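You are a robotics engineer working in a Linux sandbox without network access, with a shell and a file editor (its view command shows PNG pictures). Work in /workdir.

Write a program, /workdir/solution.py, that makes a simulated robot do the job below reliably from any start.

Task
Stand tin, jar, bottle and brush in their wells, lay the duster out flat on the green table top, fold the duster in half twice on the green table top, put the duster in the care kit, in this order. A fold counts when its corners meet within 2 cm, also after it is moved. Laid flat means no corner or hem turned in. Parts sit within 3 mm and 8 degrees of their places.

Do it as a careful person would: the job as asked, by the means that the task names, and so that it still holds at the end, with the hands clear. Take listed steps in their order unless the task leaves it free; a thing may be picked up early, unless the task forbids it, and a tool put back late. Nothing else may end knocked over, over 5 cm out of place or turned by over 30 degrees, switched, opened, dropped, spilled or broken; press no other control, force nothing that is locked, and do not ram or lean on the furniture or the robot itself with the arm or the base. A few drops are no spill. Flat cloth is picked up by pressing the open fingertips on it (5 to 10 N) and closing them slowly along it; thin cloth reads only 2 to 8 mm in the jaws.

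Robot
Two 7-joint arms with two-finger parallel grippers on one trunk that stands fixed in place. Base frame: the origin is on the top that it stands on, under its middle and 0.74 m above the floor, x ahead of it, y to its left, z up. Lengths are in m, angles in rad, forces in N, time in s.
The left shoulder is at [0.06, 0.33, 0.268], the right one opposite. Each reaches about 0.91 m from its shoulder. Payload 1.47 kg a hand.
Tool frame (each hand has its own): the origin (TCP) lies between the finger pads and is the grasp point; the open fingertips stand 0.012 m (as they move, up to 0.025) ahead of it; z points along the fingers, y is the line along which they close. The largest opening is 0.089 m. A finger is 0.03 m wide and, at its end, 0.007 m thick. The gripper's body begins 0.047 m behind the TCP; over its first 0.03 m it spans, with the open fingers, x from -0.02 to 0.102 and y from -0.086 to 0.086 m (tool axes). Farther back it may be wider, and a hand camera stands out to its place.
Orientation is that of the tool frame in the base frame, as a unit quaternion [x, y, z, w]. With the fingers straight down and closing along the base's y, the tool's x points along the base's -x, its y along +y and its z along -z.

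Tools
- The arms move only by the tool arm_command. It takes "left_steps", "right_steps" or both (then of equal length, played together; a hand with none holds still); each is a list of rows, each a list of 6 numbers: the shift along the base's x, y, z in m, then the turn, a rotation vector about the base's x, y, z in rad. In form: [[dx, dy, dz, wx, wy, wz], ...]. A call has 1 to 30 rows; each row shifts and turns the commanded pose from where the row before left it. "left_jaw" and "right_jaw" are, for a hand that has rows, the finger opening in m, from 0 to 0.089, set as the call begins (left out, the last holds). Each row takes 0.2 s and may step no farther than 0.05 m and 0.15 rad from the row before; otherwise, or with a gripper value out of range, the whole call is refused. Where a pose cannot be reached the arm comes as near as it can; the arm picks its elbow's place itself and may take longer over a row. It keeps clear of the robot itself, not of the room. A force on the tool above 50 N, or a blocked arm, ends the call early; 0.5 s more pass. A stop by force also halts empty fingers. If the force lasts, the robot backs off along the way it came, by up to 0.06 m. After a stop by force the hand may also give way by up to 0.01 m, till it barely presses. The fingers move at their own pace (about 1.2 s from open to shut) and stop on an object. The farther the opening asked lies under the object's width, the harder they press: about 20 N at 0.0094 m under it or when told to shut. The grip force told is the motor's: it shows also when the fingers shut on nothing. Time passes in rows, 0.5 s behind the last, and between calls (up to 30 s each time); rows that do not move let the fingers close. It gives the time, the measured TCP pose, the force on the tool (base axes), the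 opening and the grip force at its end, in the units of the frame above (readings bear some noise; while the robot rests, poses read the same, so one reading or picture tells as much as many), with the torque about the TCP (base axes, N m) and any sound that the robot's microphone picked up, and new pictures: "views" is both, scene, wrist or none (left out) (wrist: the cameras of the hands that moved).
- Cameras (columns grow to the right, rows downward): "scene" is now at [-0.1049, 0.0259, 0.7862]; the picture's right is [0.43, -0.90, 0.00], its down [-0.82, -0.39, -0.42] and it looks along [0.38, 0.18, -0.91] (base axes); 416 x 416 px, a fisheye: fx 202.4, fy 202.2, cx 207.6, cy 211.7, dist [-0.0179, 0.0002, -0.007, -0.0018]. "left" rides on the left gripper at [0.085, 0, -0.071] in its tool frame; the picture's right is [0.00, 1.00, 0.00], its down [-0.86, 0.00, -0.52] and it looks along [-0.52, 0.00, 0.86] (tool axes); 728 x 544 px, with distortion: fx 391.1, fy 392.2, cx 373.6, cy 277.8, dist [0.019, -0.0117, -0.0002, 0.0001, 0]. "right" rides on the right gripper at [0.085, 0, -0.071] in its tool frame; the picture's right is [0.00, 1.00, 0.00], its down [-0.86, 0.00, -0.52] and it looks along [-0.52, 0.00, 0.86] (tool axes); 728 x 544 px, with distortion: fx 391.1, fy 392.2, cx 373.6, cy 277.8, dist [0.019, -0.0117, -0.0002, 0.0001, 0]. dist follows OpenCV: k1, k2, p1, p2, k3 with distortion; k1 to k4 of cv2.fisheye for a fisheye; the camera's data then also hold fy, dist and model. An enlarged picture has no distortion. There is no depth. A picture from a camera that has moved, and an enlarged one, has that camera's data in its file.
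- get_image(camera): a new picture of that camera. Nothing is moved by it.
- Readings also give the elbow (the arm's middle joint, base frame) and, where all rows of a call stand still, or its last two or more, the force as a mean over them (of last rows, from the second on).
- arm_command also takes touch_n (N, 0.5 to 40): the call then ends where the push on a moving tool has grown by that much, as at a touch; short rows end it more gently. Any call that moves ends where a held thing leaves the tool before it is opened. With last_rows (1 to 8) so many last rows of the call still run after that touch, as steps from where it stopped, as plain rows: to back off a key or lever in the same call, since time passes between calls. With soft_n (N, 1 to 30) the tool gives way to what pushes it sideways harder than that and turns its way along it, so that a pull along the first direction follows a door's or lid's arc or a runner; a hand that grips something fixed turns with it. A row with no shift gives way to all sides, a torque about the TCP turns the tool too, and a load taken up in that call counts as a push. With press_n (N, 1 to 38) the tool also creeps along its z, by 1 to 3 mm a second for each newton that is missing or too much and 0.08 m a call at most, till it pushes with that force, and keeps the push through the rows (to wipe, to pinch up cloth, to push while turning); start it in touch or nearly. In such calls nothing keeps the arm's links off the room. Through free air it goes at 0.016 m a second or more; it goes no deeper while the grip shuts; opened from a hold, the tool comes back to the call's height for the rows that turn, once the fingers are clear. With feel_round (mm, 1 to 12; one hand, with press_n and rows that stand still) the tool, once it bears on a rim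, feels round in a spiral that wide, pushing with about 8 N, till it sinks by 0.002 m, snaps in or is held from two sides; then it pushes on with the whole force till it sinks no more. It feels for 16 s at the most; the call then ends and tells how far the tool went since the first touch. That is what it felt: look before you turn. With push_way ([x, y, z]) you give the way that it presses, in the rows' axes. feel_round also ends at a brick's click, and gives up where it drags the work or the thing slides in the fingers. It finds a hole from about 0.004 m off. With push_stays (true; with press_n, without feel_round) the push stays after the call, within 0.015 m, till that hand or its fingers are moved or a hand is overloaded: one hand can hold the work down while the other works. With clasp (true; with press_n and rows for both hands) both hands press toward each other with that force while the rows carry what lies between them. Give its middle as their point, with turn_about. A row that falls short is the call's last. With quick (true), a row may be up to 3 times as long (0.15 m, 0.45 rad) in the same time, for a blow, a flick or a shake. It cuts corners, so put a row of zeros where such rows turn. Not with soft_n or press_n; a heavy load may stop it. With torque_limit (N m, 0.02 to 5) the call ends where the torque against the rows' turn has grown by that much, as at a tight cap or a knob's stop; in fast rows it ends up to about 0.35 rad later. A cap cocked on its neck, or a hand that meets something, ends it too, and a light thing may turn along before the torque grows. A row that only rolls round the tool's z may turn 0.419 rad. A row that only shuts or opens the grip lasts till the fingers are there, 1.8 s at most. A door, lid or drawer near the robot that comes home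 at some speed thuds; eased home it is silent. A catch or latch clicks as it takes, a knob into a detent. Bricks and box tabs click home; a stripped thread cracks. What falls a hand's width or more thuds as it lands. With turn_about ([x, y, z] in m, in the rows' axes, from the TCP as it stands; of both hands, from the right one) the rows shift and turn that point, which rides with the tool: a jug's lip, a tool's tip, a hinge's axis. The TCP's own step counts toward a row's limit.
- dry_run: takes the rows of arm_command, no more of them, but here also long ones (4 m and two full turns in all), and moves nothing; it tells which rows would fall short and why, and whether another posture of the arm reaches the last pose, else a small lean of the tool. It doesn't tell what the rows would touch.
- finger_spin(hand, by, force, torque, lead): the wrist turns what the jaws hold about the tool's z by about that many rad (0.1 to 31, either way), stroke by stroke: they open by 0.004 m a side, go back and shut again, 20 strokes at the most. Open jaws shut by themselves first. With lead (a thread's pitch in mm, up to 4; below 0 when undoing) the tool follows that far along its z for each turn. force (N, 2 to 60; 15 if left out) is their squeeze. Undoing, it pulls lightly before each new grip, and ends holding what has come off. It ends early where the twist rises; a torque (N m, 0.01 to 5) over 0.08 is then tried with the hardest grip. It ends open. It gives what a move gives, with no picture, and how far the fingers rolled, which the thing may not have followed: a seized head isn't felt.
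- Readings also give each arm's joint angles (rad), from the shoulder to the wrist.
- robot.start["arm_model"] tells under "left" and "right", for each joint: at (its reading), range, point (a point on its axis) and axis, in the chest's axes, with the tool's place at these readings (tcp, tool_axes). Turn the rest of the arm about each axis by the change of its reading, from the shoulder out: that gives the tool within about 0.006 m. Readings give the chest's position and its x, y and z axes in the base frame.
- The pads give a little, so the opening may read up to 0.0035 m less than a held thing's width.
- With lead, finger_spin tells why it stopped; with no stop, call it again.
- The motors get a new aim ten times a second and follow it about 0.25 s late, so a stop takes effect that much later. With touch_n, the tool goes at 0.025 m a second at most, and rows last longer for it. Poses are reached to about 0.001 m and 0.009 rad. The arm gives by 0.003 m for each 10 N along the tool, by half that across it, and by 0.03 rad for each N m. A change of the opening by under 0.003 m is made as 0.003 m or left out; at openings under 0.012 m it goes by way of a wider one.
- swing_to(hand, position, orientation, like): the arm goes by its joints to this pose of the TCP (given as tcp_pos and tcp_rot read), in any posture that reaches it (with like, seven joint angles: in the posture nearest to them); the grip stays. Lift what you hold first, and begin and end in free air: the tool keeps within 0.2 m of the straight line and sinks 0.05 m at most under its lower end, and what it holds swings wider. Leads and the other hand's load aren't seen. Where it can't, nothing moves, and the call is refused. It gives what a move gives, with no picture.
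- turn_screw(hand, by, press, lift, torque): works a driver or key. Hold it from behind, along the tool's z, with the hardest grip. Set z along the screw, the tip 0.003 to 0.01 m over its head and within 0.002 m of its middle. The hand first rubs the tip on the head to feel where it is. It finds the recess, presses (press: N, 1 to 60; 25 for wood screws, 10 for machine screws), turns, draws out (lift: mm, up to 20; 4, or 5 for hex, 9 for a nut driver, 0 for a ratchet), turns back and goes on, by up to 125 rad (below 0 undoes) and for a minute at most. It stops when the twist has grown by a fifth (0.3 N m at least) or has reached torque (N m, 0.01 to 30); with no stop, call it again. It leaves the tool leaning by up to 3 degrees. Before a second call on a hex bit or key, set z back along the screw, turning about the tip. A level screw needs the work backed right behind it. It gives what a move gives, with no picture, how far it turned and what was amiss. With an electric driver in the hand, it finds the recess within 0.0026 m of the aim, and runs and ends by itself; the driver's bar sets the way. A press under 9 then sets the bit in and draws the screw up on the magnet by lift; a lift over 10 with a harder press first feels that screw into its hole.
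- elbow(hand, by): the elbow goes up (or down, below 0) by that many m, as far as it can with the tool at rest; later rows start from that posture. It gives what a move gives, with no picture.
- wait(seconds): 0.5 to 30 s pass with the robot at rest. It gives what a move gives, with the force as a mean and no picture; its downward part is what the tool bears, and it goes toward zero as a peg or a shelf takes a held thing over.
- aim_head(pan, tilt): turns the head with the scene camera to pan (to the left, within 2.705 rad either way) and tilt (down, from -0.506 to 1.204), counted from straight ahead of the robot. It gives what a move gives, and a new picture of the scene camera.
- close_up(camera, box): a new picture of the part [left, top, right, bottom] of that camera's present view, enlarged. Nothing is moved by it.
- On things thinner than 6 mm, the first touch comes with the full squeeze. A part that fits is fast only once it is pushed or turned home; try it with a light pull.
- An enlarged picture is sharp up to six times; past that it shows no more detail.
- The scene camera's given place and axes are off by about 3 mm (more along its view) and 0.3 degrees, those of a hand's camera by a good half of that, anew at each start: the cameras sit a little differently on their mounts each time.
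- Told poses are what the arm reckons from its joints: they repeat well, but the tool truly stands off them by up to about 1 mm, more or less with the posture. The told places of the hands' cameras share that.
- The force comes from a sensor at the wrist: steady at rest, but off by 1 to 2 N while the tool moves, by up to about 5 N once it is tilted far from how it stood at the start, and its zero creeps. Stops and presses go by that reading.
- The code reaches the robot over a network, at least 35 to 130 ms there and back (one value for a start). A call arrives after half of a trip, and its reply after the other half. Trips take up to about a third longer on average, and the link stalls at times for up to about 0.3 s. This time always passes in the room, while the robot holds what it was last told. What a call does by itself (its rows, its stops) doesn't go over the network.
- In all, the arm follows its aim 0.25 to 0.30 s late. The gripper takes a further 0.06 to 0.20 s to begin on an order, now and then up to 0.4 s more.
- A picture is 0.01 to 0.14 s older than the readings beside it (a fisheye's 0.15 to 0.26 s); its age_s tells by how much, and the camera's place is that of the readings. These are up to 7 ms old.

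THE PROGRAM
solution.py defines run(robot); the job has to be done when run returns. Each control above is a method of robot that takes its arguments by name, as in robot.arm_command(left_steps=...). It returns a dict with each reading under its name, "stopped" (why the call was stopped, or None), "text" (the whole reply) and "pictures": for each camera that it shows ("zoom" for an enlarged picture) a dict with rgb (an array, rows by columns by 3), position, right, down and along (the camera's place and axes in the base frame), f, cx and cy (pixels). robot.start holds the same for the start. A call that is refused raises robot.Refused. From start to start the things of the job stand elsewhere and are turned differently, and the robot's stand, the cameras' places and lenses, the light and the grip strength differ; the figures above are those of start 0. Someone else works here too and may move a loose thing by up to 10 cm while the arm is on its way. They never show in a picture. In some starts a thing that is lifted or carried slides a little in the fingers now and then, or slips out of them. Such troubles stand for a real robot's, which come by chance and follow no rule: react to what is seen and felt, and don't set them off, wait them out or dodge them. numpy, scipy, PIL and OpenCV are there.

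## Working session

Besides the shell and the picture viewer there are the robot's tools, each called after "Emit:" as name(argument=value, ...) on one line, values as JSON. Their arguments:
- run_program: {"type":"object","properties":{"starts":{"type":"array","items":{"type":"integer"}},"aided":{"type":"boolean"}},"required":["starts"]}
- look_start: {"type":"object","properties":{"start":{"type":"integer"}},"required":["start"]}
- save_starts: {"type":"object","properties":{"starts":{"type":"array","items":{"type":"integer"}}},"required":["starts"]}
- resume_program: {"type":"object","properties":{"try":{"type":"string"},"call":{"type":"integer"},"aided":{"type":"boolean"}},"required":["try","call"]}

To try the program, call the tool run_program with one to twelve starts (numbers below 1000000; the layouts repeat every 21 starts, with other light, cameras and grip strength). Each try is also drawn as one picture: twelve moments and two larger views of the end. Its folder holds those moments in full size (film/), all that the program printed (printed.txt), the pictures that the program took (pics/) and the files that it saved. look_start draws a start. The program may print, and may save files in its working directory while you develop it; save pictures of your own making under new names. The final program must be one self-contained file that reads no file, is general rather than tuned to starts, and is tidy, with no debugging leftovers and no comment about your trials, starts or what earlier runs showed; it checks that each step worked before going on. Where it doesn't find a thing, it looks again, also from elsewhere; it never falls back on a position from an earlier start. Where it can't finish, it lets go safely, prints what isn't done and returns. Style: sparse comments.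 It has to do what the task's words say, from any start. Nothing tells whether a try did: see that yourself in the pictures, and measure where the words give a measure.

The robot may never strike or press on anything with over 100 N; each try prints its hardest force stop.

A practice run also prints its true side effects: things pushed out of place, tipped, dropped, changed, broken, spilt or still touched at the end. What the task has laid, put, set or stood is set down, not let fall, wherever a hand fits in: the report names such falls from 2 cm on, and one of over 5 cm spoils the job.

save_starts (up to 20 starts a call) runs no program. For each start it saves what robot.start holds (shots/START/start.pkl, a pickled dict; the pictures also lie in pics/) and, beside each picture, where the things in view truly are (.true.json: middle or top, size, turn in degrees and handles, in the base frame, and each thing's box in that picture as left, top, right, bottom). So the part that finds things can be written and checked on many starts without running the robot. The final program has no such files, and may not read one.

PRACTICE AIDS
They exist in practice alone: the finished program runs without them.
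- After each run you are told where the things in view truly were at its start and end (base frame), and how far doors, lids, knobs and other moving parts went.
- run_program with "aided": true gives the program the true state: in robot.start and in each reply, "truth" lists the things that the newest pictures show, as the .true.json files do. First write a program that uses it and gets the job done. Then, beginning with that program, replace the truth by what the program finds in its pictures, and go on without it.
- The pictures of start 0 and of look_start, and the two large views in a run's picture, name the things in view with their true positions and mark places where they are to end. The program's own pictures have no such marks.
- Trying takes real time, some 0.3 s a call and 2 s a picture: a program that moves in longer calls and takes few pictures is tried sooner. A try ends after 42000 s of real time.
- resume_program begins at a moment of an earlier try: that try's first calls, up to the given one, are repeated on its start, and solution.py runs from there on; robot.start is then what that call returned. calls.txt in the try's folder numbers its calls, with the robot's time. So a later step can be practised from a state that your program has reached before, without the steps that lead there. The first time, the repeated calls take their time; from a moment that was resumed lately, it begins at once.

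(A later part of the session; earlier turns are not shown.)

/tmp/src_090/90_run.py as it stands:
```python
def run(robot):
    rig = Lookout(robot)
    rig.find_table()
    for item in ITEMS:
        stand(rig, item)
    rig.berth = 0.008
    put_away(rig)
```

Emit:
run_program(starts=[200,210,213,214,216,217,219,222,223,224,226,229], aided=true)

```text
start 200: the program ran to its end; ended at 1089 s after 528 calls; force stops 0; side effects: none; picture: runs/144_start200/film.png
truly, at the start (base frame, m): care kit middle [0.453, -0.262, 0.015], turned 88.0 degrees; horsehair brush middle [0.287, -0.169, 0.018], turned 155.0 degrees; balm tin middle [0.217, -0.003, 0.014], turned 52.0 degrees; wax jar middle [0.186, -0.334, 0.021], turned 124.0 degrees; lotion bottle middle [0.297, -0.285, 0.042], turned 103.0 degrees; duster middle [0.421, 0.185, 0.017], its own corners [[0.437, 0.061, 0.001], [0.437, 0.17, 0.001], [0.337, 0.288, 0.001], [0.436, 0.178, 0.044]], 21% lying open; green table top top [0.25, 0.012, 0.0], turned 0.0 degrees; care kit top [0.455, -0.211, 0.005], turned 88.0 degrees
truly, at the end (base frame, m): care kit middle [0.453, -0.262, 0.015], turned 88.0 degrees; horsehair brush middle [0.449, -0.36, 0.03], turned 178.0 degrees; balm tin middle [0.512, -0.35, 0.026], turned -14.0 degrees; wax jar middle [0.387, -0.337, 0.033], turned 124.0 degrees; lotion bottle middle [0.383, -0.383, 0.054], turned 6.0 degrees; duster middle [0.457, -0.211, 0.009], its own corners [[0.525, -0.286, 0.008], [0.514, -0.289, 0.008], [0.515, -0.288, 0.011], [0.516, -0.284, 0.014]], 26% lying open; green table top top [0.25, 0.012, 0.0], turned 0.0 degrees; care kit top [0.455, -0.212, 0.005], turned 88.0 degrees

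start 210: the program ran to its end; ended at 1977 s after 952 calls; force stops 0; side effects: none; picture: runs/144_start210/film.png
truly, at the start (base frame, m): care kit middle [0.475, -0.272, 0.015], turned 90.0 degrees; horsehair brush middle [0.245, -0.115, 0.018], turned 24.0 degrees; balm tin middle [0.222, 0.001, 0.014], turned -157.0 degrees; wax jar middle [0.261, -0.302, 0.021], turned -78.0 degrees; lotion bottle middle [0.315, -0.152, 0.042], turned -2.0 degrees; duster middle [0.33, 0.166, 0.022], its own corners [[0.363, 0.05, 0.003], [0.333, 0.152, 0.001], [0.224, 0.227, 0.001], [0.368, 0.131, 0.039]], 19% lying open; green table top top [0.25, 0.012, 0.0], turned 0.0 degrees; care kit top [0.475, -0.221, 0.005], turned 90.0 degrees
truly, at the end (base frame, m): care kit middle [0.474, -0.272, 0.015], turned 90.0 degrees; horsehair brush middle [0.473, -0.37, 0.03], turned 180.0 degrees; balm tin middle [0.537, -0.359, 0.026], turned 139.0 degrees; wax jar middle [0.41, -0.347, 0.033], turned -68.0 degrees; lotion bottle middle [0.408, -0.394, 0.054], turned -127.0 degrees; duster middle [0.479, -0.219, 0.011], its own corners [[0.534, -0.301, 0.011], [0.532, -0.275, 0.006], [0.534, -0.292, 0.026], [0.534, -0.293, 0.019]], 26% lying open; green table top top [0.25, 0.012, 0.0], turned 0.0 degrees; care kit top [0.475, -0.221, 0.005], turned 90.0 degrees

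start 213: the program ran to its end; ended at 1786 s after 823 calls; force stops 0; side effects: none; picture: runs/144_start213/film.png
truly, at the start (base frame, m): care kit middle [0.478, -0.285, 0.015], turned 89.0 degrees; horsehair brush middle [0.211, -0.127, 0.018], turned -79.0 degrees; balm tin middle [0.377, -0.03, 0.014], turned -121.0 degrees; lotion bottle middle [0.291, -0.199, 0.042], turned 61.0 degrees; duster middle [0.306, 0.143, 0.02], its own corners [[0.325, 0.021, 0.005], [0.303, 0.137, 0.001], [0.211, 0.233, 0.001], [0.363, 0.126, 0.019]], 19% lying open; green table top top [0.25, 0.012, 0.0], turned 0.0 degrees; care kit top [0.479, -0.235, 0.005], turned 89.0 degrees
truly, at the end (base frame, m): care kit middle [0.478, -0.285, 0.015], turned 89.0 degrees; horsehair brush middle [0.476, -0.384, 0.03], turned 180.0 degrees; balm tin middle [0.539, -0.373, 0.026], turned -165.0 degrees; wax jar middle [0.413, -0.361, 0.033], turned 135.0 degrees; lotion bottle middle [0.411, -0.408, 0.054], turned -76.0 degrees; duster middle [0.484, -0.236, 0.009], its own corners [[0.55, -0.303, 0.012], [0.552, -0.307, 0.007], [0.547, -0.307, 0.006], [0.547, -0.304, 0.006]], 26% lying open; green table top top [0.25, 0.012, 0.0], turned 0.0 degrees; care kit top [0.479, -0.235, 0.005], turned 89.0 degrees

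start 214: the program ran to its end; ended at 1272 s after 625 calls; force stops 0; side effects: none; picture: runs/144_start214/film.png
truly, at the start (base frame, m): care kit middle [0.46, -0.238, 0.015], turned 89.0 degrees; horsehair brush middle [0.238, -0.107, 0.018], turned 162.0 degrees; balm tin middle [0.263, -0.349, 0.014], turned -115.0 degrees; wax jar middle [0.166, -0.18, 0.021], turned 34.0 degrees; lotion bottle middle [0.327, 0.007, 0.042], turned 154.0 degrees; duster middle [0.32, 0.21, 0.016], its own corners [[0.358, 0.094, 0.001], [0.325, 0.194, 0.001], [0.223, 0.299, 0.001], [0.392, 0.233, 0.001]], 25% lying open; green table top top [0.25, 0.012, 0.0], turned 0.0 degrees; care kit top [0.461, -0.188, 0.005], turned 89.0 degrees
truly, at the end (base frame, m): care kit middle [0.46, -0.238, 0.015], turned 89.0 degrees; horsehair brush middle [0.457, -0.337, 0.03], turned -1.0 degrees; balm tin middle [0.52, -0.326, 0.026], turned -110.0 degrees; wax jar middle [0.395, -0.314, 0.033], turned -21.0 degrees; lotion bottle middle [0.392, -0.36, 0.054], turned 12.0 degrees; duster middle [0.484, -0.193, 0.012], its own corners [[0.535, -0.258, 0.015], [0.538, -0.263, 0.006], [0.53, -0.267, 0.012], [0.529, -0.265, 0.017]], 22% lying open; green table top top [0.25, 0.012, 0.0], turned 0.0 degrees; care kit top [0.461, -0.188, 0.005], turned 89.0 degrees

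start 216: the program ran to its end; ended at 1802 s after 845 calls; force stops 0; side effects: none; picture: runs/144_start216/film.png
truly, at the start (base frame, m): care kit middle [0.456, -0.225, 0.015], turned 89.0 degrees; horsehair brush middle [0.184, -0.28, 0.018], turned 67.0 degrees; balm tin middle [0.246, -0.132, 0.014], turned -161.0 degrees; wax jar middle [0.295, -0.269, 0.021], turned 119.0 degrees; lotion bottle middle [0.254, -0.371, 0.042], turned 13.0 degrees; duster middle [0.367, 0.181, 0.023], its own corners [[0.392, 0.05, 0.013], [0.418, 0.18, 0.001], [0.263, 0.256, 0.001], [0.412, 0.156, 0.023]], 18% lying open; green table top top [0.25, 0.012, 0.0], turned 0.0 degrees; care kit top [0.457, -0.174, 0.005], turned 89.0 degrees
truly, at the end (base frame, m): care kit middle [0.456, -0.225, 0.015], turned 89.0 degrees; horsehair brush middle [0.452, -0.324, 0.03], turned 179.0 degrees; balm tin middle [0.516, -0.313, 0.026], turned 152.0 degrees; wax jar middle [0.391, -0.3, 0.033], turned 104.0 degrees; lotion bottle middle [0.388, -0.346, 0.054], turned -66.0 degrees; duster middle [0.467, -0.18, 0.012], its own corners [[0.522, -0.258, 0.017], [0.527, -0.244, 0.014], [0.529, -0.245, 0.015], [0.526, -0.244, 0.006]], 24% lying open; green table top top [0.25, 0.012, 0.0], turned 0.0 degrees; care kit top [0.457, -0.174, 0.005], turned 89.0 degrees

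start 217: the program ran to its end; ended at 2007 s after 933 calls; force stops 0; side effects: none; picture: runs/144_start217/film.png
truly, at the start (base frame, m): care kit middle [0.455, -0.215, 0.015], turned -99.0 degrees; horsehair brush middle [0.191, -0.169, 0.018], turned 9.0 degrees; balm tin middle [0.25, -0.307, 0.014], turned -55.0 degrees; wax jar middle [0.326, -0.424, 0.021], turned 68.0 degrees; lotion bottle middle [0.281, -0.176, 0.042], turned 54.0 degrees; duster middle [0.354, 0.2, 0.016], its own corners [[0.398, 0.084, 0.002], [0.412, 0.186, 0.003], [0.272, 0.303, 0.001], [0.31, 0.17, 0.001]], 28% lying open; green table top top [0.25, 0.012, 0.0], turned 0.0 degrees; care kit top [0.447, -0.265, 0.005], turned -99.0 degrees
truly, at the end (base frame, m): care kit middle [0.455, -0.215, 0.015], turned -99.0 degrees; horsehair brush middle [0.471, -0.118, 0.03], turned -9.0 degrees; balm tin middle [0.407, -0.119, 0.026], turned -119.0 degrees; wax jar middle [0.53, -0.149, 0.033], turned 61.0 degrees; lotion bottle middle [0.539, -0.104, 0.054], turned 83.0 degrees; duster middle [0.495, 0.129, -0.002], its own corners [[0.354, 0.275, 0.005], [0.36, -0.005, 0.013], [0.619, -0.007, -0.042], [0.604, 0.275, -0.039]], 85% lying open; green table top top [0.25, 0.012, 0.0], turned 0.0 degrees; care kit top [0.447, -0.265, 0.005], turned -99.0 degrees

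start 219: the program ran to its end; ended at 1465 s after 725 calls; force stops 0; side effects: none; picture: runs/144_start219/film.png
truly, at the start (base frame, m): care kit middle [0.459, -0.22, 0.015], turned 85.0 degrees; horsehair brush middle [0.244, -0.139, 0.018], turned 141.0 degrees; balm tin middle [0.231, -0.262, 0.014], turned -51.0 degrees; lotion bottle middle [0.12, -0.235, 0.042], turned 163.0 degrees; duster middle [0.337, 0.186, 0.02], its own corners [[0.361, 0.076, 0.002], [0.349, 0.174, 0.001], [0.234, 0.254, 0.001], [0.389, 0.157, 0.019]], 18% lying open; green table top top [0.25, 0.012, 0.0], turned 0.0 degrees; care kit top [0.463, -0.17, 0.005], turned 85.0 degrees
truly, at the end (base frame, m): care kit middle [0.459, -0.22, 0.015], turned 85.0 degrees; horsehair brush middle [0.45, -0.318, 0.03], turned 175.0 degrees; balm tin middle [0.513, -0.311, 0.026], turned 67.0 degrees; wax jar middle [0.389, -0.29, 0.033], turned 39.0 degrees; lotion bottle middle [0.383, -0.337, 0.054], turned 128.0 degrees; duster middle [0.477, -0.174, 0.013], its own corners [[0.528, -0.256, 0.015], [0.515, -0.25, 0.018], [0.528, -0.248, 0.006], [0.525, -0.249, 0.008]], 23% lying open; green table top top [0.25, 0.012, 0.0], turned 0.0 degrees; care kit top [0.464, -0.17, 0.005], turned 85.0 degrees

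start 222: the program ran to its end; ended at 2241 s after 1084 calls; force stops 0; side effects: none; picture: runs/144_start222/film.png
truly, at the start (base frame, m): care kit middle [0.468, -0.172, 0.015], turned 94.0 degrees; horsehair brush middle [0.261, -0.095, 0.018], turned 71.0 degrees; balm tin middle [0.3, -0.279, 0.014], turned -51.0 degrees; wax jar middle [0.187, -0.272, 0.021], turned 11.0 degrees; lotion bottle middle [0.178, -0.173, 0.042], turned -151.0 degrees; duster middle [0.333, 0.225, 0.018], its own corners [[0.403, 0.132, 0.001], [0.329, 0.204, 0.001], [0.205, 0.277, 0.001], [0.397, 0.263, 0.004]], 27% lying open; green table top top [0.25, 0.012, 0.0], turned 0.0 degrees; care kit top [0.464, -0.121, 0.005], turned 94.0 degrees
truly, at the end (base frame, m): care kit middle [0.468, -0.172, 0.015], turned 94.0 degrees; horsehair brush middle [0.474, -0.27, 0.03], turned 4.0 degrees; balm tin middle [0.536, -0.253, 0.026], turned -59.0 degrees; wax jar middle [0.41, -0.253, 0.033], turned -44.0 degrees; lotion bottle middle [0.41, -0.298, 0.054], turned -111.0 degrees; duster middle [0.471, -0.124, 0.008], its own corners [[0.541, -0.192, 0.013], [0.537, -0.191, 0.015], [0.539, -0.19, 0.008], [0.543, -0.189, 0.01]], 25% lying open; green table top top [0.25, 0.012, 0.0], turned 0.0 degrees; care kit top [0.464, -0.121, 0.005], turned 94.0 degrees

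start 223: the program ran to its end; ended at 1505 s after 737 calls; force stops 0; side effects: none; picture: runs/144_start223/film.png
truly, at the start (base frame, m): care kit middle [0.456, -0.263, 0.015], turned 93.0 degrees; horsehair brush middle [0.165, -0.086, 0.018], turned 117.0 degrees; balm tin middle [0.27, -0.079, 0.014], turned -59.0 degrees; wax jar middle [0.279, -0.286, 0.021], turned -133.0 degrees; lotion bottle middle [0.084, -0.22, 0.042], turned -50.0 degrees; duster middle [0.314, 0.17, 0.018], its own corners [[0.331, 0.046, 0.001], [0.356, 0.149, 0.001], [0.231, 0.278, 0.001], [0.355, 0.153, 0.052]], 20% lying open; green table top top [0.25, 0.012, 0.0], turned 0.0 degrees; care kit top [0.454, -0.212, 0.005], turned 93.0 degrees
truly, at the end (base frame, m): care kit middle [0.456, -0.263, 0.015], turned 93.0 degrees; horsehair brush middle [0.459, -0.361, 0.03], turned -177.0 degrees; balm tin middle [0.522, -0.346, 0.026], turned -106.0 degrees; wax jar middle [0.396, -0.342, 0.033], turned -141.0 degrees; lotion bottle middle [0.396, -0.388, 0.054], turned 146.0 degrees; duster middle [0.481, -0.213, 0.012], its own corners [[0.539, -0.277, 0.021], [0.534, -0.277, 0.015], [0.537, -0.275, 0.012], [0.533, -0.267, 0.02]], 21% lying open; green table top top [0.25, 0.012, 0.0], turned 0.0 degrees; care kit top [0.454, -0.212, 0.005], turned 93.0 degrees

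start 224: the program ran to its end; ended at 1925 s after 941 calls; force stops 0; side effects: none; picture: runs/144_start224/film.png
truly, at the start (base frame, m): care kit middle [0.435, -0.212, 0.015], turned 91.0 degrees; horsehair brush middle [0.19, -0.388, 0.018], turned -165.0 degrees; balm tin middle [0.16, -0.226, 0.014], turned -104.0 degrees; wax jar middle [0.247, -0.213, 0.021], turned -155.0 degrees; lotion bottle middle [0.183, -0.063, 0.042], turned 6.0 degrees; duster middle [0.306, 0.128, 0.019], its own corners [[0.357, 0.024, 0.001], [0.313, 0.124, 0.001], [0.197, 0.202, 0.001], [0.363, 0.125, 0.011]], 20% lying open; green table top top [0.25, 0.012, 0.0], turned 0.0 degrees; care kit top [0.433, -0.161, 0.005], turned 91.0 degrees
truly, at the end (base frame, m): care kit middle [0.435, -0.212, 0.015], turned 91.0 degrees; horsehair brush middle [0.436, -0.309, 0.03], turned 1.0 degrees; balm tin middle [0.499, -0.296, 0.026], turned -168.0 degrees; wax jar middle [0.373, -0.29, 0.033], turned 175.0 degrees; lotion bottle middle [0.372, -0.337, 0.054], turned -131.0 degrees; duster middle [0.426, 0.138, 0.002], its own corners [[0.28, -0.012, 0.007], [0.287, 0.275, 0.001], [0.571, 0.284, 0.001], [0.567, -0.005, 0.013]], 98% lying open; green table top top [0.25, 0.012, 0.0], turned 0.0 degrees; care kit top [0.434, -0.161, 0.005], turned 91.0 degrees

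start 226: the program ran to its end; ended at 1848 s after 893 calls; force stops 0; side effects: none; picture: runs/144_start226/film.png
truly, at the start (base frame, m): care kit middle [0.451, -0.192, 0.015], turned 84.0 degrees; horsehair brush middle [0.165, -0.037, 0.018], turned 119.0 degrees; balm tin middle [0.278, -0.083, 0.014], turned 81.0 degrees; wax jar middle [0.24, -0.405, 0.021], turned -126.0 degrees; lotion bottle middle [0.278, -0.332, 0.042], turned -31.0 degrees; duster middle [0.397, 0.154, 0.02], its own corners [[0.402, 0.036, 0.005], [0.391, 0.132, 0.001], [0.311, 0.21, 0.005], [0.424, 0.094, 0.047]], 21% lying open; green table top top [0.25, 0.012, 0.0], turned 0.0 degrees; care kit top [0.457, -0.142, 0.005], turned 84.0 degrees
truly, at the end (base frame, m): care kit middle [0.451, -0.192, 0.015], turned 84.0 degrees; horsehair brush middle [0.44, -0.29, 0.03], turned 174.0 degrees; balm tin middle [0.503, -0.285, 0.026], turned 20.0 degrees; wax jar middle [0.379, -0.261, 0.033], turned -90.0 degrees; lotion bottle middle [0.372, -0.307, 0.054], turned 20.0 degrees; duster middle [0.473, -0.152, 0.009], its own corners [[0.539, -0.217, 0.006], [0.538, -0.215, 0.017], [0.537, -0.221, 0.009], [0.534, -0.221, 0.006]], 25% lying open; green table top top [0.25, 0.012, 0.0], turned 0.0 degrees; care kit top [0.457, -0.142, 0.005], turned 84.0 degrees

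start 229: the program ran to its end; ended at 1948 s after 978 calls; force stops 0; side effects: none; picture: runs/144_start229/film.png
truly, at the start (base frame, m): care kit middle [0.36, -0.107, 0.015], turned 89.0 degrees; horsehair brush middle [0.258, -0.338, 0.018], turned -15.0 degrees; balm tin middle [0.168, -0.026, 0.014], turned -109.0 degrees; wax jar middle [0.357, -0.313, 0.021], turned 19.0 degrees; lotion bottle middle [0.049, -0.231, 0.042], turned 32.0 degrees; duster middle [0.296, 0.181, 0.02], its own corners [[0.314, 0.057, 0.003], [0.33, 0.171, 0.001], [0.196, 0.26, 0.001], [0.356, 0.162, 0.026]], 21% lying open; green table top top [0.2, 0.062, 0.0], turned 0.0 degrees; care kit top [0.361, -0.056, 0.005], turned 89.0 degrees
truly, at the end (base frame, m): care kit middle [0.361, -0.107, 0.015], turned 89.0 degrees; horsehair brush middle [0.358, -0.205, 0.03], turned 180.0 degrees; balm tin middle [0.421, -0.194, 0.026], turned 145.0 degrees; wax jar middle [0.296, -0.182, 0.033], turned 25.0 degrees; lotion bottle middle [0.293, -0.228, 0.054], turned -10.0 degrees; duster middle [0.422, 0.202, 0.005], its own corners [[0.497, 0.388, 0.008], [0.257, 0.258, 0.015], [0.423, 0.115, 0.002], [0.469, 0.138, 0.002]], 69% lying open; green table top top [0.2, 0.062, 0.0], turned 0.0 degrees; care kit top [0.361, -0.056, 0.005], turned 89.0 degrees
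```

```bash
cd /workdir && for d in runs/144_*; do echo $d; grep -h "^## " $d/trace.txt | grep -E "CHECK|FLAT|the |Stopped|END|CRASH" | cut -c1-200; done
```

```text
runs/144_start200
## FLAT n= 392 1767
## CHECK strip n= 436 excess [ 3. 10.] fill 1.03 spread [6,0] true [7,3] True 1905
## CHECK packet n= 477 excess [4. 6.] fill 1.05 spread [5] true [9] True 2061
## CHECK tray n= 520 excess [5. 5.] fill 1.04 spread [11] true [11] True 2312
## END 2321
runs/144_start210
## FLAT n= 216 864
## CHECK strip n= 270 excess [ 5. 11.] fill 1.03 spread [8,6] true [7,5] True 1030
## CHECK packet n= 321 excess [5. 5.] fill 1.05 spread [7] true [11] True 1208
## CHECK tray n= 375 excess [1. 7.] fill 0.98 spread [9] true [11] True 1476
## FLAT n= 794 3634
## CHECK strip n= 832 excess [ 4. 14.] fill 1.05 spread [0,3] true [17,7] True 3787
## CHECK packet n= 878 excess [7. 8.] fill 1.07 spread [0] true [20] True 3971
## CHECK tray n= 941 excess [ 7. 10.] fill 1.06 spread [6] true [27] True 4266
## END 4276
runs/144_start213
## the brush slipped from the fingers
## the brush is not where it was
## the brush is not between the fingers
## the brush is not where it was
## FLAT n= 628 2111
## CHECK strip n= 679 excess [ 6. 13.] fill 1.04 spread [1,0] true [8,9] True 2292
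## CHECK packet n= 726 excess [4. 7.] fill 1.06 spread [4] true [9] True 2459
## the duster's corners are not between the fingers
## CHECK tray n= 814 excess [2. 8.] fill 1.02 spread [3] true [8] True 2908
## END 2918
runs/144_start214
## FLAT n= 466 2061
## CHECK strip n= 520 excess [ 4. 14.] fill 1.06 spread [1,0] true [4,5] True 2232
## CHECK packet n= 568 excess [4. 8.] fill 1.07 spread [5] true [10] True 2409
## CHECK tray n= 619 excess [-12.   7.] fill 0.86 spread [9] true [14] True 2726
## END 2734
runs/144_start216
## FLAT n= 672 3051
## CHECK strip n= 715 excess [ 3. 11.] fill 1.02 spread [0,4] true [22,8] True 3198
## CHECK packet n= 779 excess [ 6. 11.] fill 1.05 spread [17] true [18] False 3418
## CHECK tray n= 839 excess [3. 7.] fill 0.99 spread [16] true [18] True 3716
## END 3724
runs/144_start217
## FLAT n= 298 1095
## CHECK strip n= 337 excess [ 4. 10.] fill 1.03 spread [0,4] true [9,8] True 1252
## CHECK packet n= 379 excess [11. 17.] fill 1.13 spread [2] true [30] True 1446
## the duster's corners are not between the fingers
## the duster's corners are not between the fingers
## the duster got rumpled
## Stopped: time. Not done: the duster laid flat, folded twice and put in the kit; the last check of the wells.
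## END 4128
runs/144_start219
## the bottle slipped from the fingers
## FLAT n= 576 2387
## CHECK strip n= 632 excess [ 5. 10.] fill 1.05 spread [8,1] true [7,9] True 2571
## CHECK packet n= 675 excess [8. 8.] fill 1.08 spread [17] true [21] False 2757
## CHECK tray n= 718 excess [-1.  4.] fill 0.95 spread [12] true [18] True 3025
## END 3033
runs/144_start222
## the hands cannot get at the duster's corners
## the hands cannot get at the duster's corners
## FLAT n= 396 1611
## CHECK strip n= 435 excess [ 4. 10.] fill 1.03 spread [0,0] true [7,5] True 1756
## the duster got rumpled
## FLAT n= 559 2195
## CHECK strip n= 598 excess [5. 7.] fill 1.04 spread [7,1] true [2,2] True 2352
## the duster does not stay at the table's edge
## FLAT n= 744 2831
## the duster's corners are not between the fingers
## CHECK strip n= 812 excess [3. 8.] fill 1.04 spread [1,21] true [5,29] False 3063
## the duster's corners do not meet
## FLAT n= 936 3480
## CHECK strip n= 988 excess [ 3. 10.] fill 1.04 spread [0,0] true [8,8] True 3659
## CHECK packet n= 1036 excess [5. 5.] fill 1.04 spread [11] true [11] True 3832
## CHECK tray n= 1078 excess [2. 3.] fill 1.01 spread [3] true [8] True 4097
## END 4104
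runs/144_start223
## FLAT n= 592 2270
## CHECK strip n= 636 excess [4. 8.] fill 1.03 spread [1,1] true [1,7] True 2435
## CHECK packet n= 684 excess [4. 6.] fill 1.05 spread [9] true [9] True 2596
## CHECK tray n= 729 excess [-14.   7.] fill 0.85 spread [19] true [12] False 2849
## END 2857
runs/144_start224
## the brush slipped from the fingers
## the brush is not in sight
## FLAT n= 330 1269
## CHECK strip n= 384 excess [ 5. 14.] fill 1.05 spread [16,11] true [16,12] False 1459
## CHECK packet n= 433 excess [6. 8.] fill 1.08 spread [17] true [18] False 1641
## CHECK tray n= 486 excess [-1.  5.] fill 0.97 spread [15] true [21] True 1897
## Stopped: time. Not done: the duster laid flat, folded twice and put in the kit; the last check of the wells.
## END 4216
runs/144_start226
## the tin is not where it was
## the tin is not where it was
## the tin is not between the fingers
## the arms cannot make that move
## FLAT n= 761 3892
## CHECK strip n= 802 excess [3. 8.] fill 1.03 spread [7,1] true [8,9] True 4040
## CHECK packet n= 843 excess [2. 7.] fill 1.05 spread [5] true [11] True 4214
## CHECK tray n= 887 excess [3. 4.] fill 1.0 spread [5] true [13] True 4451
## END 4458
runs/144_start229
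## the jar is not between the fingers
## the hands cannot get at the duster's corners
## Stopped: time. Not done: the duster laid flat, folded twice and put in the kit; the last check of the wells.
## END 4204
```

```bash
cd /workdir && wc -l src/*.py && cat src/90_run.py && cat dev/stats_body.py
```

```text
   114 src/10_head.py
   143 src/20_arm.py
   284 src/30_rig.py
   177 src/40_view.py
   156 src/45_models.py
   162 src/50_lookout.py
    86 src/55_toppled.py
   368 src/60_items.py
   205 src/65_outline.py
   296 src/70_hands.py
   338 src/80_flatten.py
   291 src/85_fold.py
    27 src/90_run.py
  2647 total
def check_wells(rig):
    """See that every item still stands in its well, and stand again any that does not."""
    doubtful, spot = ITEMS, placed(INSERT / 2, rig.kit)
    for turn in (0.0, 1.2, -1.2):
        if doubtful:
            view = rig.outlook("right", at(spot, 0.19), down(rig.arms["right"].bearing(spot) + turn))
            doubtful = [item for item in doubtful if not seated(rig, item, view)]
    for item in doubtful:
        stand(rig, item)


def run(robot):
    rig = Lookout(robot)
    steps = {"finding the table": rig.find_table}
    steps |= {f"the {item.name} in its well": functools.partial(stand, rig, item) for item in ITEMS}
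    steps |= {"checking the wells": functools.partial(check_wells, rig),
              "the duster laid flat, folded twice and put in the kit": functools.partial(put_away, rig),
              "the last check of the wells": functools.partial(check_wells, rig)}
    try:
        for name in list(steps):
            steps[name]()
            del steps[name]
    except (GiveUp, Retry) as trouble:
        print(f"Stopped: {trouble}. Not done: {'; '.join(steps)}.")
    for clear in [functools.partial(release, rig)] + [functools.partial(rig.park, hand) for hand in HANDS]:
        with contextlib.suppress(Retry):
            clear()
import traceback
LIMIT=4000
_run=run
def run(robot):
    robot=Spy(robot); t0=time.time(); G=globals(); R={}
    def truth(g,label):
        try: rep(g,label)
        except Exception: print(label); note(label)
    def checked(rig,size,fill,hands,play):
        nears=[tips(rig,hand)[:2] for hand in hands]; o=measure(rig,0.25+size[1]/2)
        label='strip' if size[1]>0.2 else 'tray' if fill<0.85 else 'packet'
        C=corners(robot); D=cdist(C,C); true=min(max(D[0,1],D[2,3]),max(D[0,3],D[1,2])) if label=='strip' else D.max()
        ok=not ((o.size()-size>[0.017,0.023]).any() or o.area<fill*np.prod(size)); S=[]; n=robot.n
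        for near in nears:
            try: S.append(corner_spread(rig,o,near))
            except Retry as e: S.append(0.099)
        T=[cdist(P,P).max() for P in (C[np.argsort(cdist([near],C[:,:2])[0])[:2 if label=='strip' else 4]] for near in nears)]
        ok=ok and max(S)<=play
        print('CHECK',label,'n=',n,'excess',((o.size()-size)*1000).round(),'fill',round(o.area/np.prod(size),2),'spread',mm(S),'true',mm(T),ok,round(time.time()-t0))
        LOG[-1].update(stage=label,size=size,nears=nears,spreads=S); robot.truth=[LOG[-1]['truth']]; truth(rig,label+'+-'[not ok])
        if not ok and true>0.022: raise Spoilt("the duster's corners do not meet")
        if label=='tray' and time.time()-t0<LIMIT-1900: raise Spoilt('once more')
        return o
    G['check_fold']=checked
    l0=flatten
    def flat(rig,*a,**k):
        R['g']=rig; robot.tag='cloth'; print('flatten n=',robot.n,round(time.time()-t0))
        if time.time()-t0>LIMIT-600: raise GiveUp('time')
        o=l0(rig,*a,**k); LOG[-1]['stage']='flat'; save(); print('FLAT n=',robot.n,round(time.time()-t0)); return o
    G['flatten']=flat
    a0=lay_anew
    def anew(rig,*a):
        if time.time()-t0>LIMIT: raise GiveUp('time')
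        return a0(rig,*a)
    G['lay_anew']=anew
    def tell(name):
        f=G[name]
        def told(*a,**k):
            print(name,'n=',robot.n); note(name[:4]); return f(*a,**k)
        G[name]=told
    for name in ('bring_home','bend_back','square_up','fold','pack','fetch','check_wells','mend'): tell(name)
    s0=seated
    def sat(rig,item,view):
        ok=s0(rig,item,view); print('seated',item.name,ok); return ok
    G['seated']=sat
    try: _run(robot); print('END',round(time.time()-t0))
    except Exception: print('CRASH',traceback.format_exc()[-900:].replace('\n',' '))
```

```bash
cd /workdir && cat src/85_fold.py
```

```text
# ---------------------------------------------------------------- folding and packing

OVERHANG, BITE, SCOOP_JAW = 0.021, 0.024, 0.088
# The way of the lower fingertip out from under the cloth, as (distance outward, height).
LEAVE = ((0, 0), (0, 0), (0.008, 0.003), (0.016, 0.007), (0.024, 0.013), (0.031, 0.022), (0.033, 0.04), (0.033, 0.08))
# Leans of a folding hand at the start, on top and at the end; the flatter the hand, the less the cloth is strained.
LEANS = {"left": ((0.8, 1.1, 0.8), (0.8, 0.95, 0.7), (0.8, 0.8, 0.6), (0.7, 0.75, 0.55), (0.62, 0.65, 0.48), (0.55, 0.55, 0.4)),
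         "right": ((0.8, 1.1, 0.8), (0.8, 1.1, 0.6), (0.8, 1.0, 0.42), (0.7, 0.9, 0.7), (0.7, 0.9, 0.42), (0.56, 0.7, 0.4))}
# How a packing hand ends: its lean, and how much of the way it has rolled from hanging cloth to lying cloth.
ENDINGS = ((0.58, 0.88), (0.5, 0.88), (0.58, 0.7), (0.5, 0.7), (0.42, 0.88), (0.42, 0.7), (0.68, 0.7), (0.5, 0.55), (0.34, 0.65))


class Spoilt(Retry):
    """The duster has to be laid flat again."""


class Piece:
    """The duster, flat or folded, as a rectangle with a side that is to face away from the robot."""

    def __init__(self, rig, outline, yaw, size):
        self.rig, self.area, self.size, self.lengths, self.overhang = rig, outline.area, size, None, OVERHANG
        self.layers = round(SIDE ** 2 / np.prod(size))
        self.note(outline, yaw)

    def note(self, outline, yaw):
        """Its left and right side are measured from their near ends, as the far ones may droop over the table's edge."""
        frame = outline.frame()
        far_right, far_left, near_left, near_right = np.roll(frame, -(frame @ heading(yaw - np.pi / 4)).argmax(), 0)
        nears, fars = np.array([near_left, near_right]), np.array([far_left, far_right])
        self.outline, self.ways = outline, unit(fars - nears)
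        for near, way in zip(nears, self.ways):
            along, across = local(outline.rim, np.r_[near, angle_of(way)]).T
            near += (along[np.abs(across) < 0.02].min(initial=-0.002) + 0.002) * way
        if self.lengths is None:
            self.lengths = np.linalg.norm(fars - nears, axis=1, keepdims=True)
            self.lengths += (self.size[0] - self.lengths) / 2 * (self.layers == 1)
        self.middles, self.yaw = nears + self.ways * self.lengths / 2, angle_of(self.ways.sum(0))

    def look(self, yaw):
        outline = overlook(self.rig, 0.25 + self.size[0] / 2)
        if not 0.84 < outline.area / self.area < 1.1:
            raise Spoilt("the duster got rumpled")
        self.note(outline, yaw)

    def steer(self, start, goal):
        """Slide its far side from one (x, y, yaw) to another: the whole cloth with two hands, a folded one with one, whose turn it lags."""
        def leg(back, goal, *half_span):
            return [[*placed([-back, 0], place), place[2], *half_span] for place in (start, goal)]

        back = 0.075 if goal[0] > start[0] - 0.01 else SIDE / 2
        lag = [0, 0, 0.015 * start[2] + np.clip(2 * start[2], -0.027, 0.027)]
        if not (self.layers == 1 and slide(self.rig, leg(back, goal, 0.09)) or slide(self.rig, leg(min(0.1, self.size[0] / 2), goal - lag))):
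            raise Spoilt("no hand can slide the duster")

    def held(self):
        """Whether both hands have it, and the right one, which takes the open corners, all of its layers."""
        if self.layers == 1:
            self.rig.ply = np.clip(self.rig.opening("right"), 0.0013, 0.0017)
        return holding(self.rig, "left", 0.0009) and holding(self.rig, "right", self.rig.ply + 0.00047 * self.layers - 0.0008)

    def bring_to_edge(self, y):
        """Slide it till its far side juts out a little over the table's edge."""
        for play in (0.004, 0.004, 0.005, 0.006, 0.008, 0.012):
            ends, x = self.middles + self.ways * self.size[0] / 2, self.rig.edge + self.overhang
            yaw = wrap(angle_of(ends[0] - ends[1]) - np.pi / 2)
            if abs(yaw) < 0.08 and np.abs(ends[:, 0] - x).max() < play and abs(ends[:, 1].mean() - y) < 2 * play:
                return
            self.steer(np.r_[ends.mean(0), yaw], np.array([x, y, 0.0]))
            self.rig.cloth, self.yaw = np.array([[x - self.size[0] / 2, y]]), 0.0
            self.look(0.0)
        raise Spoilt("the duster does not stay at the table's edge")


def scooping(hand, point, tilt, yaw, opening=0.0, roll=0.0, pitch=0.0):
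    """Fingers that lean in from the hand's own side, with the tip of the lower one at a point."""
    sign = SIGN[hand]
    R = turned(yaw * UP) @ turned([0, pitch, 0]) @ turned([-sign * tilt, 0, 0]) @ down(np.pi * (sign > 0) - sign * roll)
    return point - tip_length(opening) * R[:, 2] + opening / 2 * np.sign(R[2, 1]) * R[:, 1], R


def arc(angle, roundness):
    """A point of the way over a fold: a gable (roundness 1) suits limp cloth, a circle (2) a stiff sheet."""
    return heading(angle) / np.linalg.norm(heading(angle), roundness)


def leaving(p, R):
    """Poses that draw parting fingers out from under the cloth."""
    p, out = p + 0.01 * np.sign(R[2, 1]) * R[:, 1], unit(at(-R[:, 2], 0.0))
    return [(p + distance * out + z * UP, R) for distance, z in LEAVE]


def slip_out(rig, hands):
    rig.glide({hand: leaving(*rig.aims[hand]) for hand in hands}, {hand: 0.022 for hand in hands})


class Scoop:
    """A hold that leaves no crease: one finger goes under a corner that juts out over the table's far edge.
    The cloth curves up into the fingers, so on a narrow piece the hands have to close in on each other."""

    def __init__(self, rig, hand, middle, way, tilt, narrow):
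        self.rig, self.hand, self.way, self.tilt = rig, hand, way, tilt
        self.out, self.yaw, self.give = SIGN[hand] * perp(way), -0.13 * SIGN[hand], 0.0065 if narrow else 0.001
        self.pivot = middle - BITE * self.out
        self.reach = (rig.edge + 0.0185 - self.pivot[0]) / way[0]
        self.point = self.pivot + self.reach * way - self.give * self.out
        spot = self.point + self.give * self.out * (0.2 if hand == "left" else 1)
        low = max(0.012 - SCOOP_JAW * np.sin(tilt), -0.04 if hand == "left" else -0.046)
        # Outward, ahead, up and the opening: the finger follows a drooping corner out as it lifts it.
        way = ((0.042 + 0.02 * narrow, 0, 0.04, SCOOP_JAW), (0.042, 0, low, SCOOP_JAW), (0, 0, low, SCOOP_JAW),
               (0.006, 0.003, -0.02, SCOOP_JAW), (0.001, 0.001, -0.004, SCOOP_JAW), (0, 0, -0.001, 0.045), (0, 0, 0.002, 0.006))
        self.jaws = [jaw for *_, jaw in way]
        self.poses = [scooping(hand, at(spot + [x, SIGN[hand] * y], z), tilt, self.yaw, jaw) for y, x, z, jaw in way]

    def errand(self, poses):
        lifted = scooping(self.hand, at(self.point - 0.002 * self.way, 0.012), self.tilt, self.yaw)
        return Errand(self.rig, self.hand, [self.poses[0], lifted] + poses + leaving(*poses[-1])[-3:], SCOOP_JAW, True, self.poses[1:3])

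    def folding(self, tilts, pitch, top, slack, roundness):
        """The errand that turns the corner over, onto the other end of its side, by a way that neither pulls nor pushes the rest."""
        poses = []
        for t in np.linspace(0, 1, 13)[1:]:
            along, rise = arc(np.pi * t, roundness)
            inward = self.give * (1 - 0.4 * t) + slack * np.sin(np.pi * t)
            point = at(self.pivot + self.reach * along * self.way - inward * self.out,
                       (0.006 + (top - 0.006) * t) * (1 - rise) + (self.reach + 0.002) * rise)
            tilt = np.interp(t, [0, 0.4, 0.55, 0.8], np.array(tilts)[[0, 1, 1, 2]])
            yaw = self.yaw + 2 * t * (angle_of(self.way) - self.yaw)
            poses.append(scooping(self.hand, point, tilt, yaw, roll=np.pi * t, pitch=pitch * t))
        return self.errand(poses)

    def packing(self, here, there, way, top, tilt, share):
        """The errand that lets the packet hang from its far side and draws it into the tray, away from the robot or toward it."""
        def pose(place, x, z, roll, tilt):
            inward = 0.012 * (self.tilt - tilt) * SIGN[self.hand]
            return scooping(self.hand, at(placed([x, y - inward], place), z), tilt, self.yaw + place[2] - here[2], roll=roll)

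        x, y = local(self.point, here)
        length, foot, poses = x + SIDE / 4, -SIDE / 4, []
        for angle in np.array([1, 2, 3]) * np.pi / 6:
            along, rise = arc(angle, 1.5)
            poses.append(pose(here, foot + length * along, 0.006 + length * rise, angle, self.tilt))
        poses += [pose(here + t * (there - here), foot + t * (way * (foot - 0.01) - foot), 0.25, np.pi / 2, tilt if t else self.tilt)
                  for t in np.arange(4) / 3]
        for t in np.linspace(0, 1, 6):
            along, rise = arc((1 - t) * np.pi / 2, 1.3)
            poses.append(pose(there, way * (foot - 0.01 + length * along), top * (1 - rise) + (length - BITE - 0.005) * rise,
                              (1 - way * share * t ** 1.25) * np.pi / 2, tilt))
        return self.errand(poses)

    def take(self):
        rig, hand = self.rig, self.hand
        stops = [{hand: pose} for pose in self.poses]
        if play(rig, *stops[1:3], step=0.02, touch_n=10)["stopped"]:
            rig.edges.append(rig.edge + 0.004)
            rig.move(hand, *self.poses[0])
            return False
        play(rig, *stops[3:-2], step=0.012)
        for stop, jaw in zip(stops[-2:], self.jaws[-2:]):
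            play(rig, stop, step=0.008, jaws={hand: jaw})
        rig.set_jaws({hand: 0.0})
        return holding(rig, hand, 0.0011)


def take_across(rig, piece, plans):
    """Take the corners, play the errands and let go. False if the hands cannot get there."""
    errands = [errand for _, errand in plans]
    if not get_ready(rig, errands):
        return False
    check_unmoved(rig, "left", piece.outline)
    stops = stops_of(errands)[2:-3]
    if all(scoop.take() for scoop, _ in plans[::-1]):
        play(rig, stops[0], step=0.004)
        squeeze(rig, weak_gaps(rig, HANDS))
    if not piece.held():
        slip_out(rig, [hand for hand in HANDS if rig.opening(hand) < 0.02] or HANDS[1:])
        piece.overhang = OVERHANG + 0.002 + 0.001 * piece.layers
        raise Retry("the duster's corners are not between the fingers")
    if play(rig, *stops[1:], step=0.02)["stopped"]:
        reached = nearest(rig, stops)
        if reached < 0.6 * len(stops) and not all(holding(rig, hand) for hand in HANDS):
            convey(rig, *stops[reached::-1], step=0.02)
            slip_out(rig, HANDS)
            raise Retry("the duster slipped from one hand")
        convey(rig, *stops[reached:], step=0.02)
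    slip_out(rig, HANDS)
    return True


def fold_plans(rig, first, middles, ways):
    """Pairs of holds and errands that fold the far end onto the near one, the flattest hands first."""
    bulges, *course = ([[0.0005], [0.0005]], 0.013, 0.011, 1.3) if first else ([[0.005], [0.003]], 0.015, 0.002, 1.5)
    for skipped in (0, 3, 5):
        plans = []
        for hand, middle, way in zip(HANDS, middles + bulges * ways, ways):
            scoops = ((Scoop(rig, hand, middle, way, tilts[0], not first), tilts, pitch)
                      for tilts in LEANS[hand][skipped:] for pitch in (0.35, 0.5, 0.2))
            options = ((scoop, scoop.folding(tilts, pitch, *course)) for scoop, tilts, pitch in scoops)
            plans += itertools.islice((plan for plan in options if plan[1].postures), 1)
        if len(plans) < 2:
            return
        yield plans


def pack_plans(rig, middles, ways):
    """Pairs of holds and errands that take the packet into the tray, the gentlest first."""
    here, there = np.r_[middles.mean(0), angle_of(ways.sum(0))], np.r_[placed(TRAY, rig.kit), wrap(4 * rig.kit[2]) / 4]
    scoops = [Scoop(rig, hand, middle, way, 0.8, True) for hand, middle, way in zip(HANDS, middles, ways)]
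    for top, way in itertools.product((0.024, 0.03), (1, -1)):
        options = []
        for scoop in scoops:
            plans = ((scoop, scoop.packing(here, there, way, top, *ending)) for ending in ENDINGS)
            options.append(list(itertools.islice((plan for plan in plans if plan[1].postures), 3)))
        yield from itertools.product(*options)


def work_from_edge(rig, piece, lanes, planner):
    """Slide the piece to the table's edge, in the first lane where the arms have room, and play the first plan that they can."""
    def roomy(y):
        middles = np.array([[rig.edge + OVERHANG - piece.size[0] / 2, y + sign * piece.size[1] / 2] for sign in (1, -1)])
        return any(planner(middles, np.eye(2)[[0, 0]]))

    piece.bring_to_edge(next((y for y in lanes if roomy(y - 0.006) and roomy(y + 0.006)), lanes[0]))
    for leeway in (0.0, 0.005):
        if rig.eased(leeway, lambda: any(take_across(rig, piece, plans) for plans in planner(piece.middles, piece.ways))):
            return
    raise Retry("the hands have no room to move the duster")


def fold(rig, piece):
    first = piece.size[0] == piece.size[1]
    lanes = lane(rig, rig.table[3] - 0.39) + np.array([0, 0.008, -0.008, 0.016, 0.03]) if first else lane(rig) - np.array([0.02, 0, 0.04])
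    work_from_edge(rig, piece, lanes, functools.partial(fold_plans, rig, first))
    rig.cloth = (piece.middles - piece.ways * SIDE / 4).mean(0)[None]


def pack(rig, piece):
    """Carry the folded duster by the side where its layers end, so that they stay together."""
    work_from_edge(rig, piece, lane(rig) + np.array([-0.02, 0, 0.02, 0.04]), functools.partial(pack_plans, rig))
    rig.cloth = placed(TRAY, rig.kit)[None]


def persist(rig, piece, step):
    """Try a step again for as long as the duster keeps its shape."""
    for _ in range(3):
        try:
            return step(rig, piece)
        except Spoilt:
            raise
        except Retry as trouble:
            print(trouble)
            release(rig)
            piece.look(piece.yaw)
    raise Spoilt("the step keeps failing")


def check_fold(rig, size, fill, hands, play):
    """The outline of what was just let go. It has to fill a rectangle of this size, and its layers have to meet under these hands."""
    nears = [tips(rig, hand)[:2] for hand in hands]
    outline = measure(rig, 0.25 + size[1] / 2)
    if (outline.size() - size > [0.017, 0.023]).any() or outline.area < fill * np.prod(size):
        raise Spoilt("the duster is not folded square")
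    if any(corner_spread(rig, outline, near) > play for near in nears):
        raise Spoilt("the duster's corners do not meet")
    return outline


def put_away(rig):
    """Lay the duster flat, fold it twice and pack it; after a poor fold, begin again."""
    rig.berth = 0.008
    for attempt in itertools.count():
        try:
            if "left" not in rig.mounts and rig.park("right"):
                rig.calibrate("left", np.array([min(rig.kit[0], 0.4), max(rig.kit[1] + 0.06, -0.1)]))
            outline = flatten(rig, anew=attempt > 0)
            side, mercy = np.median(outline.widths()), 0.0005 * min(attempt, 3)
            # A quarter turn to the left before each next step brings the open corners to the far right.
            persist(rig, Piece(rig, outline, 0.0, (side, side)), fold)
            outline = check_fold(rig, (side / 2, side), 0.88, HANDS, 0.012 + 2 * mercy)
            persist(rig, Piece(rig, outline, -np.pi / 2, (side, side / 2)), fold)
            outline = check_fold(rig, (side / 2, side / 2), 0.88, ["right"], 0.015 + mercy)
            persist(rig, Piece(rig, outline, -np.pi / 2, (side / 2, side / 2)), pack)
            outline = check_fold(rig, (side / 2, side / 2), 0.845, ["right"], 0.0175)
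            if box(TRAY_HALF + 0.002, TRAY)(local(outline.rim, rig.kit)).all():
                return
            print("the duster does not lie inside the tray")
        except Retry as trouble:
            print(trouble)
            release(rig)
        if rig.state["clock"] > PATIENCE - 400:
            raise GiveUp("the duster does not lie neatly folded in the kit")
```

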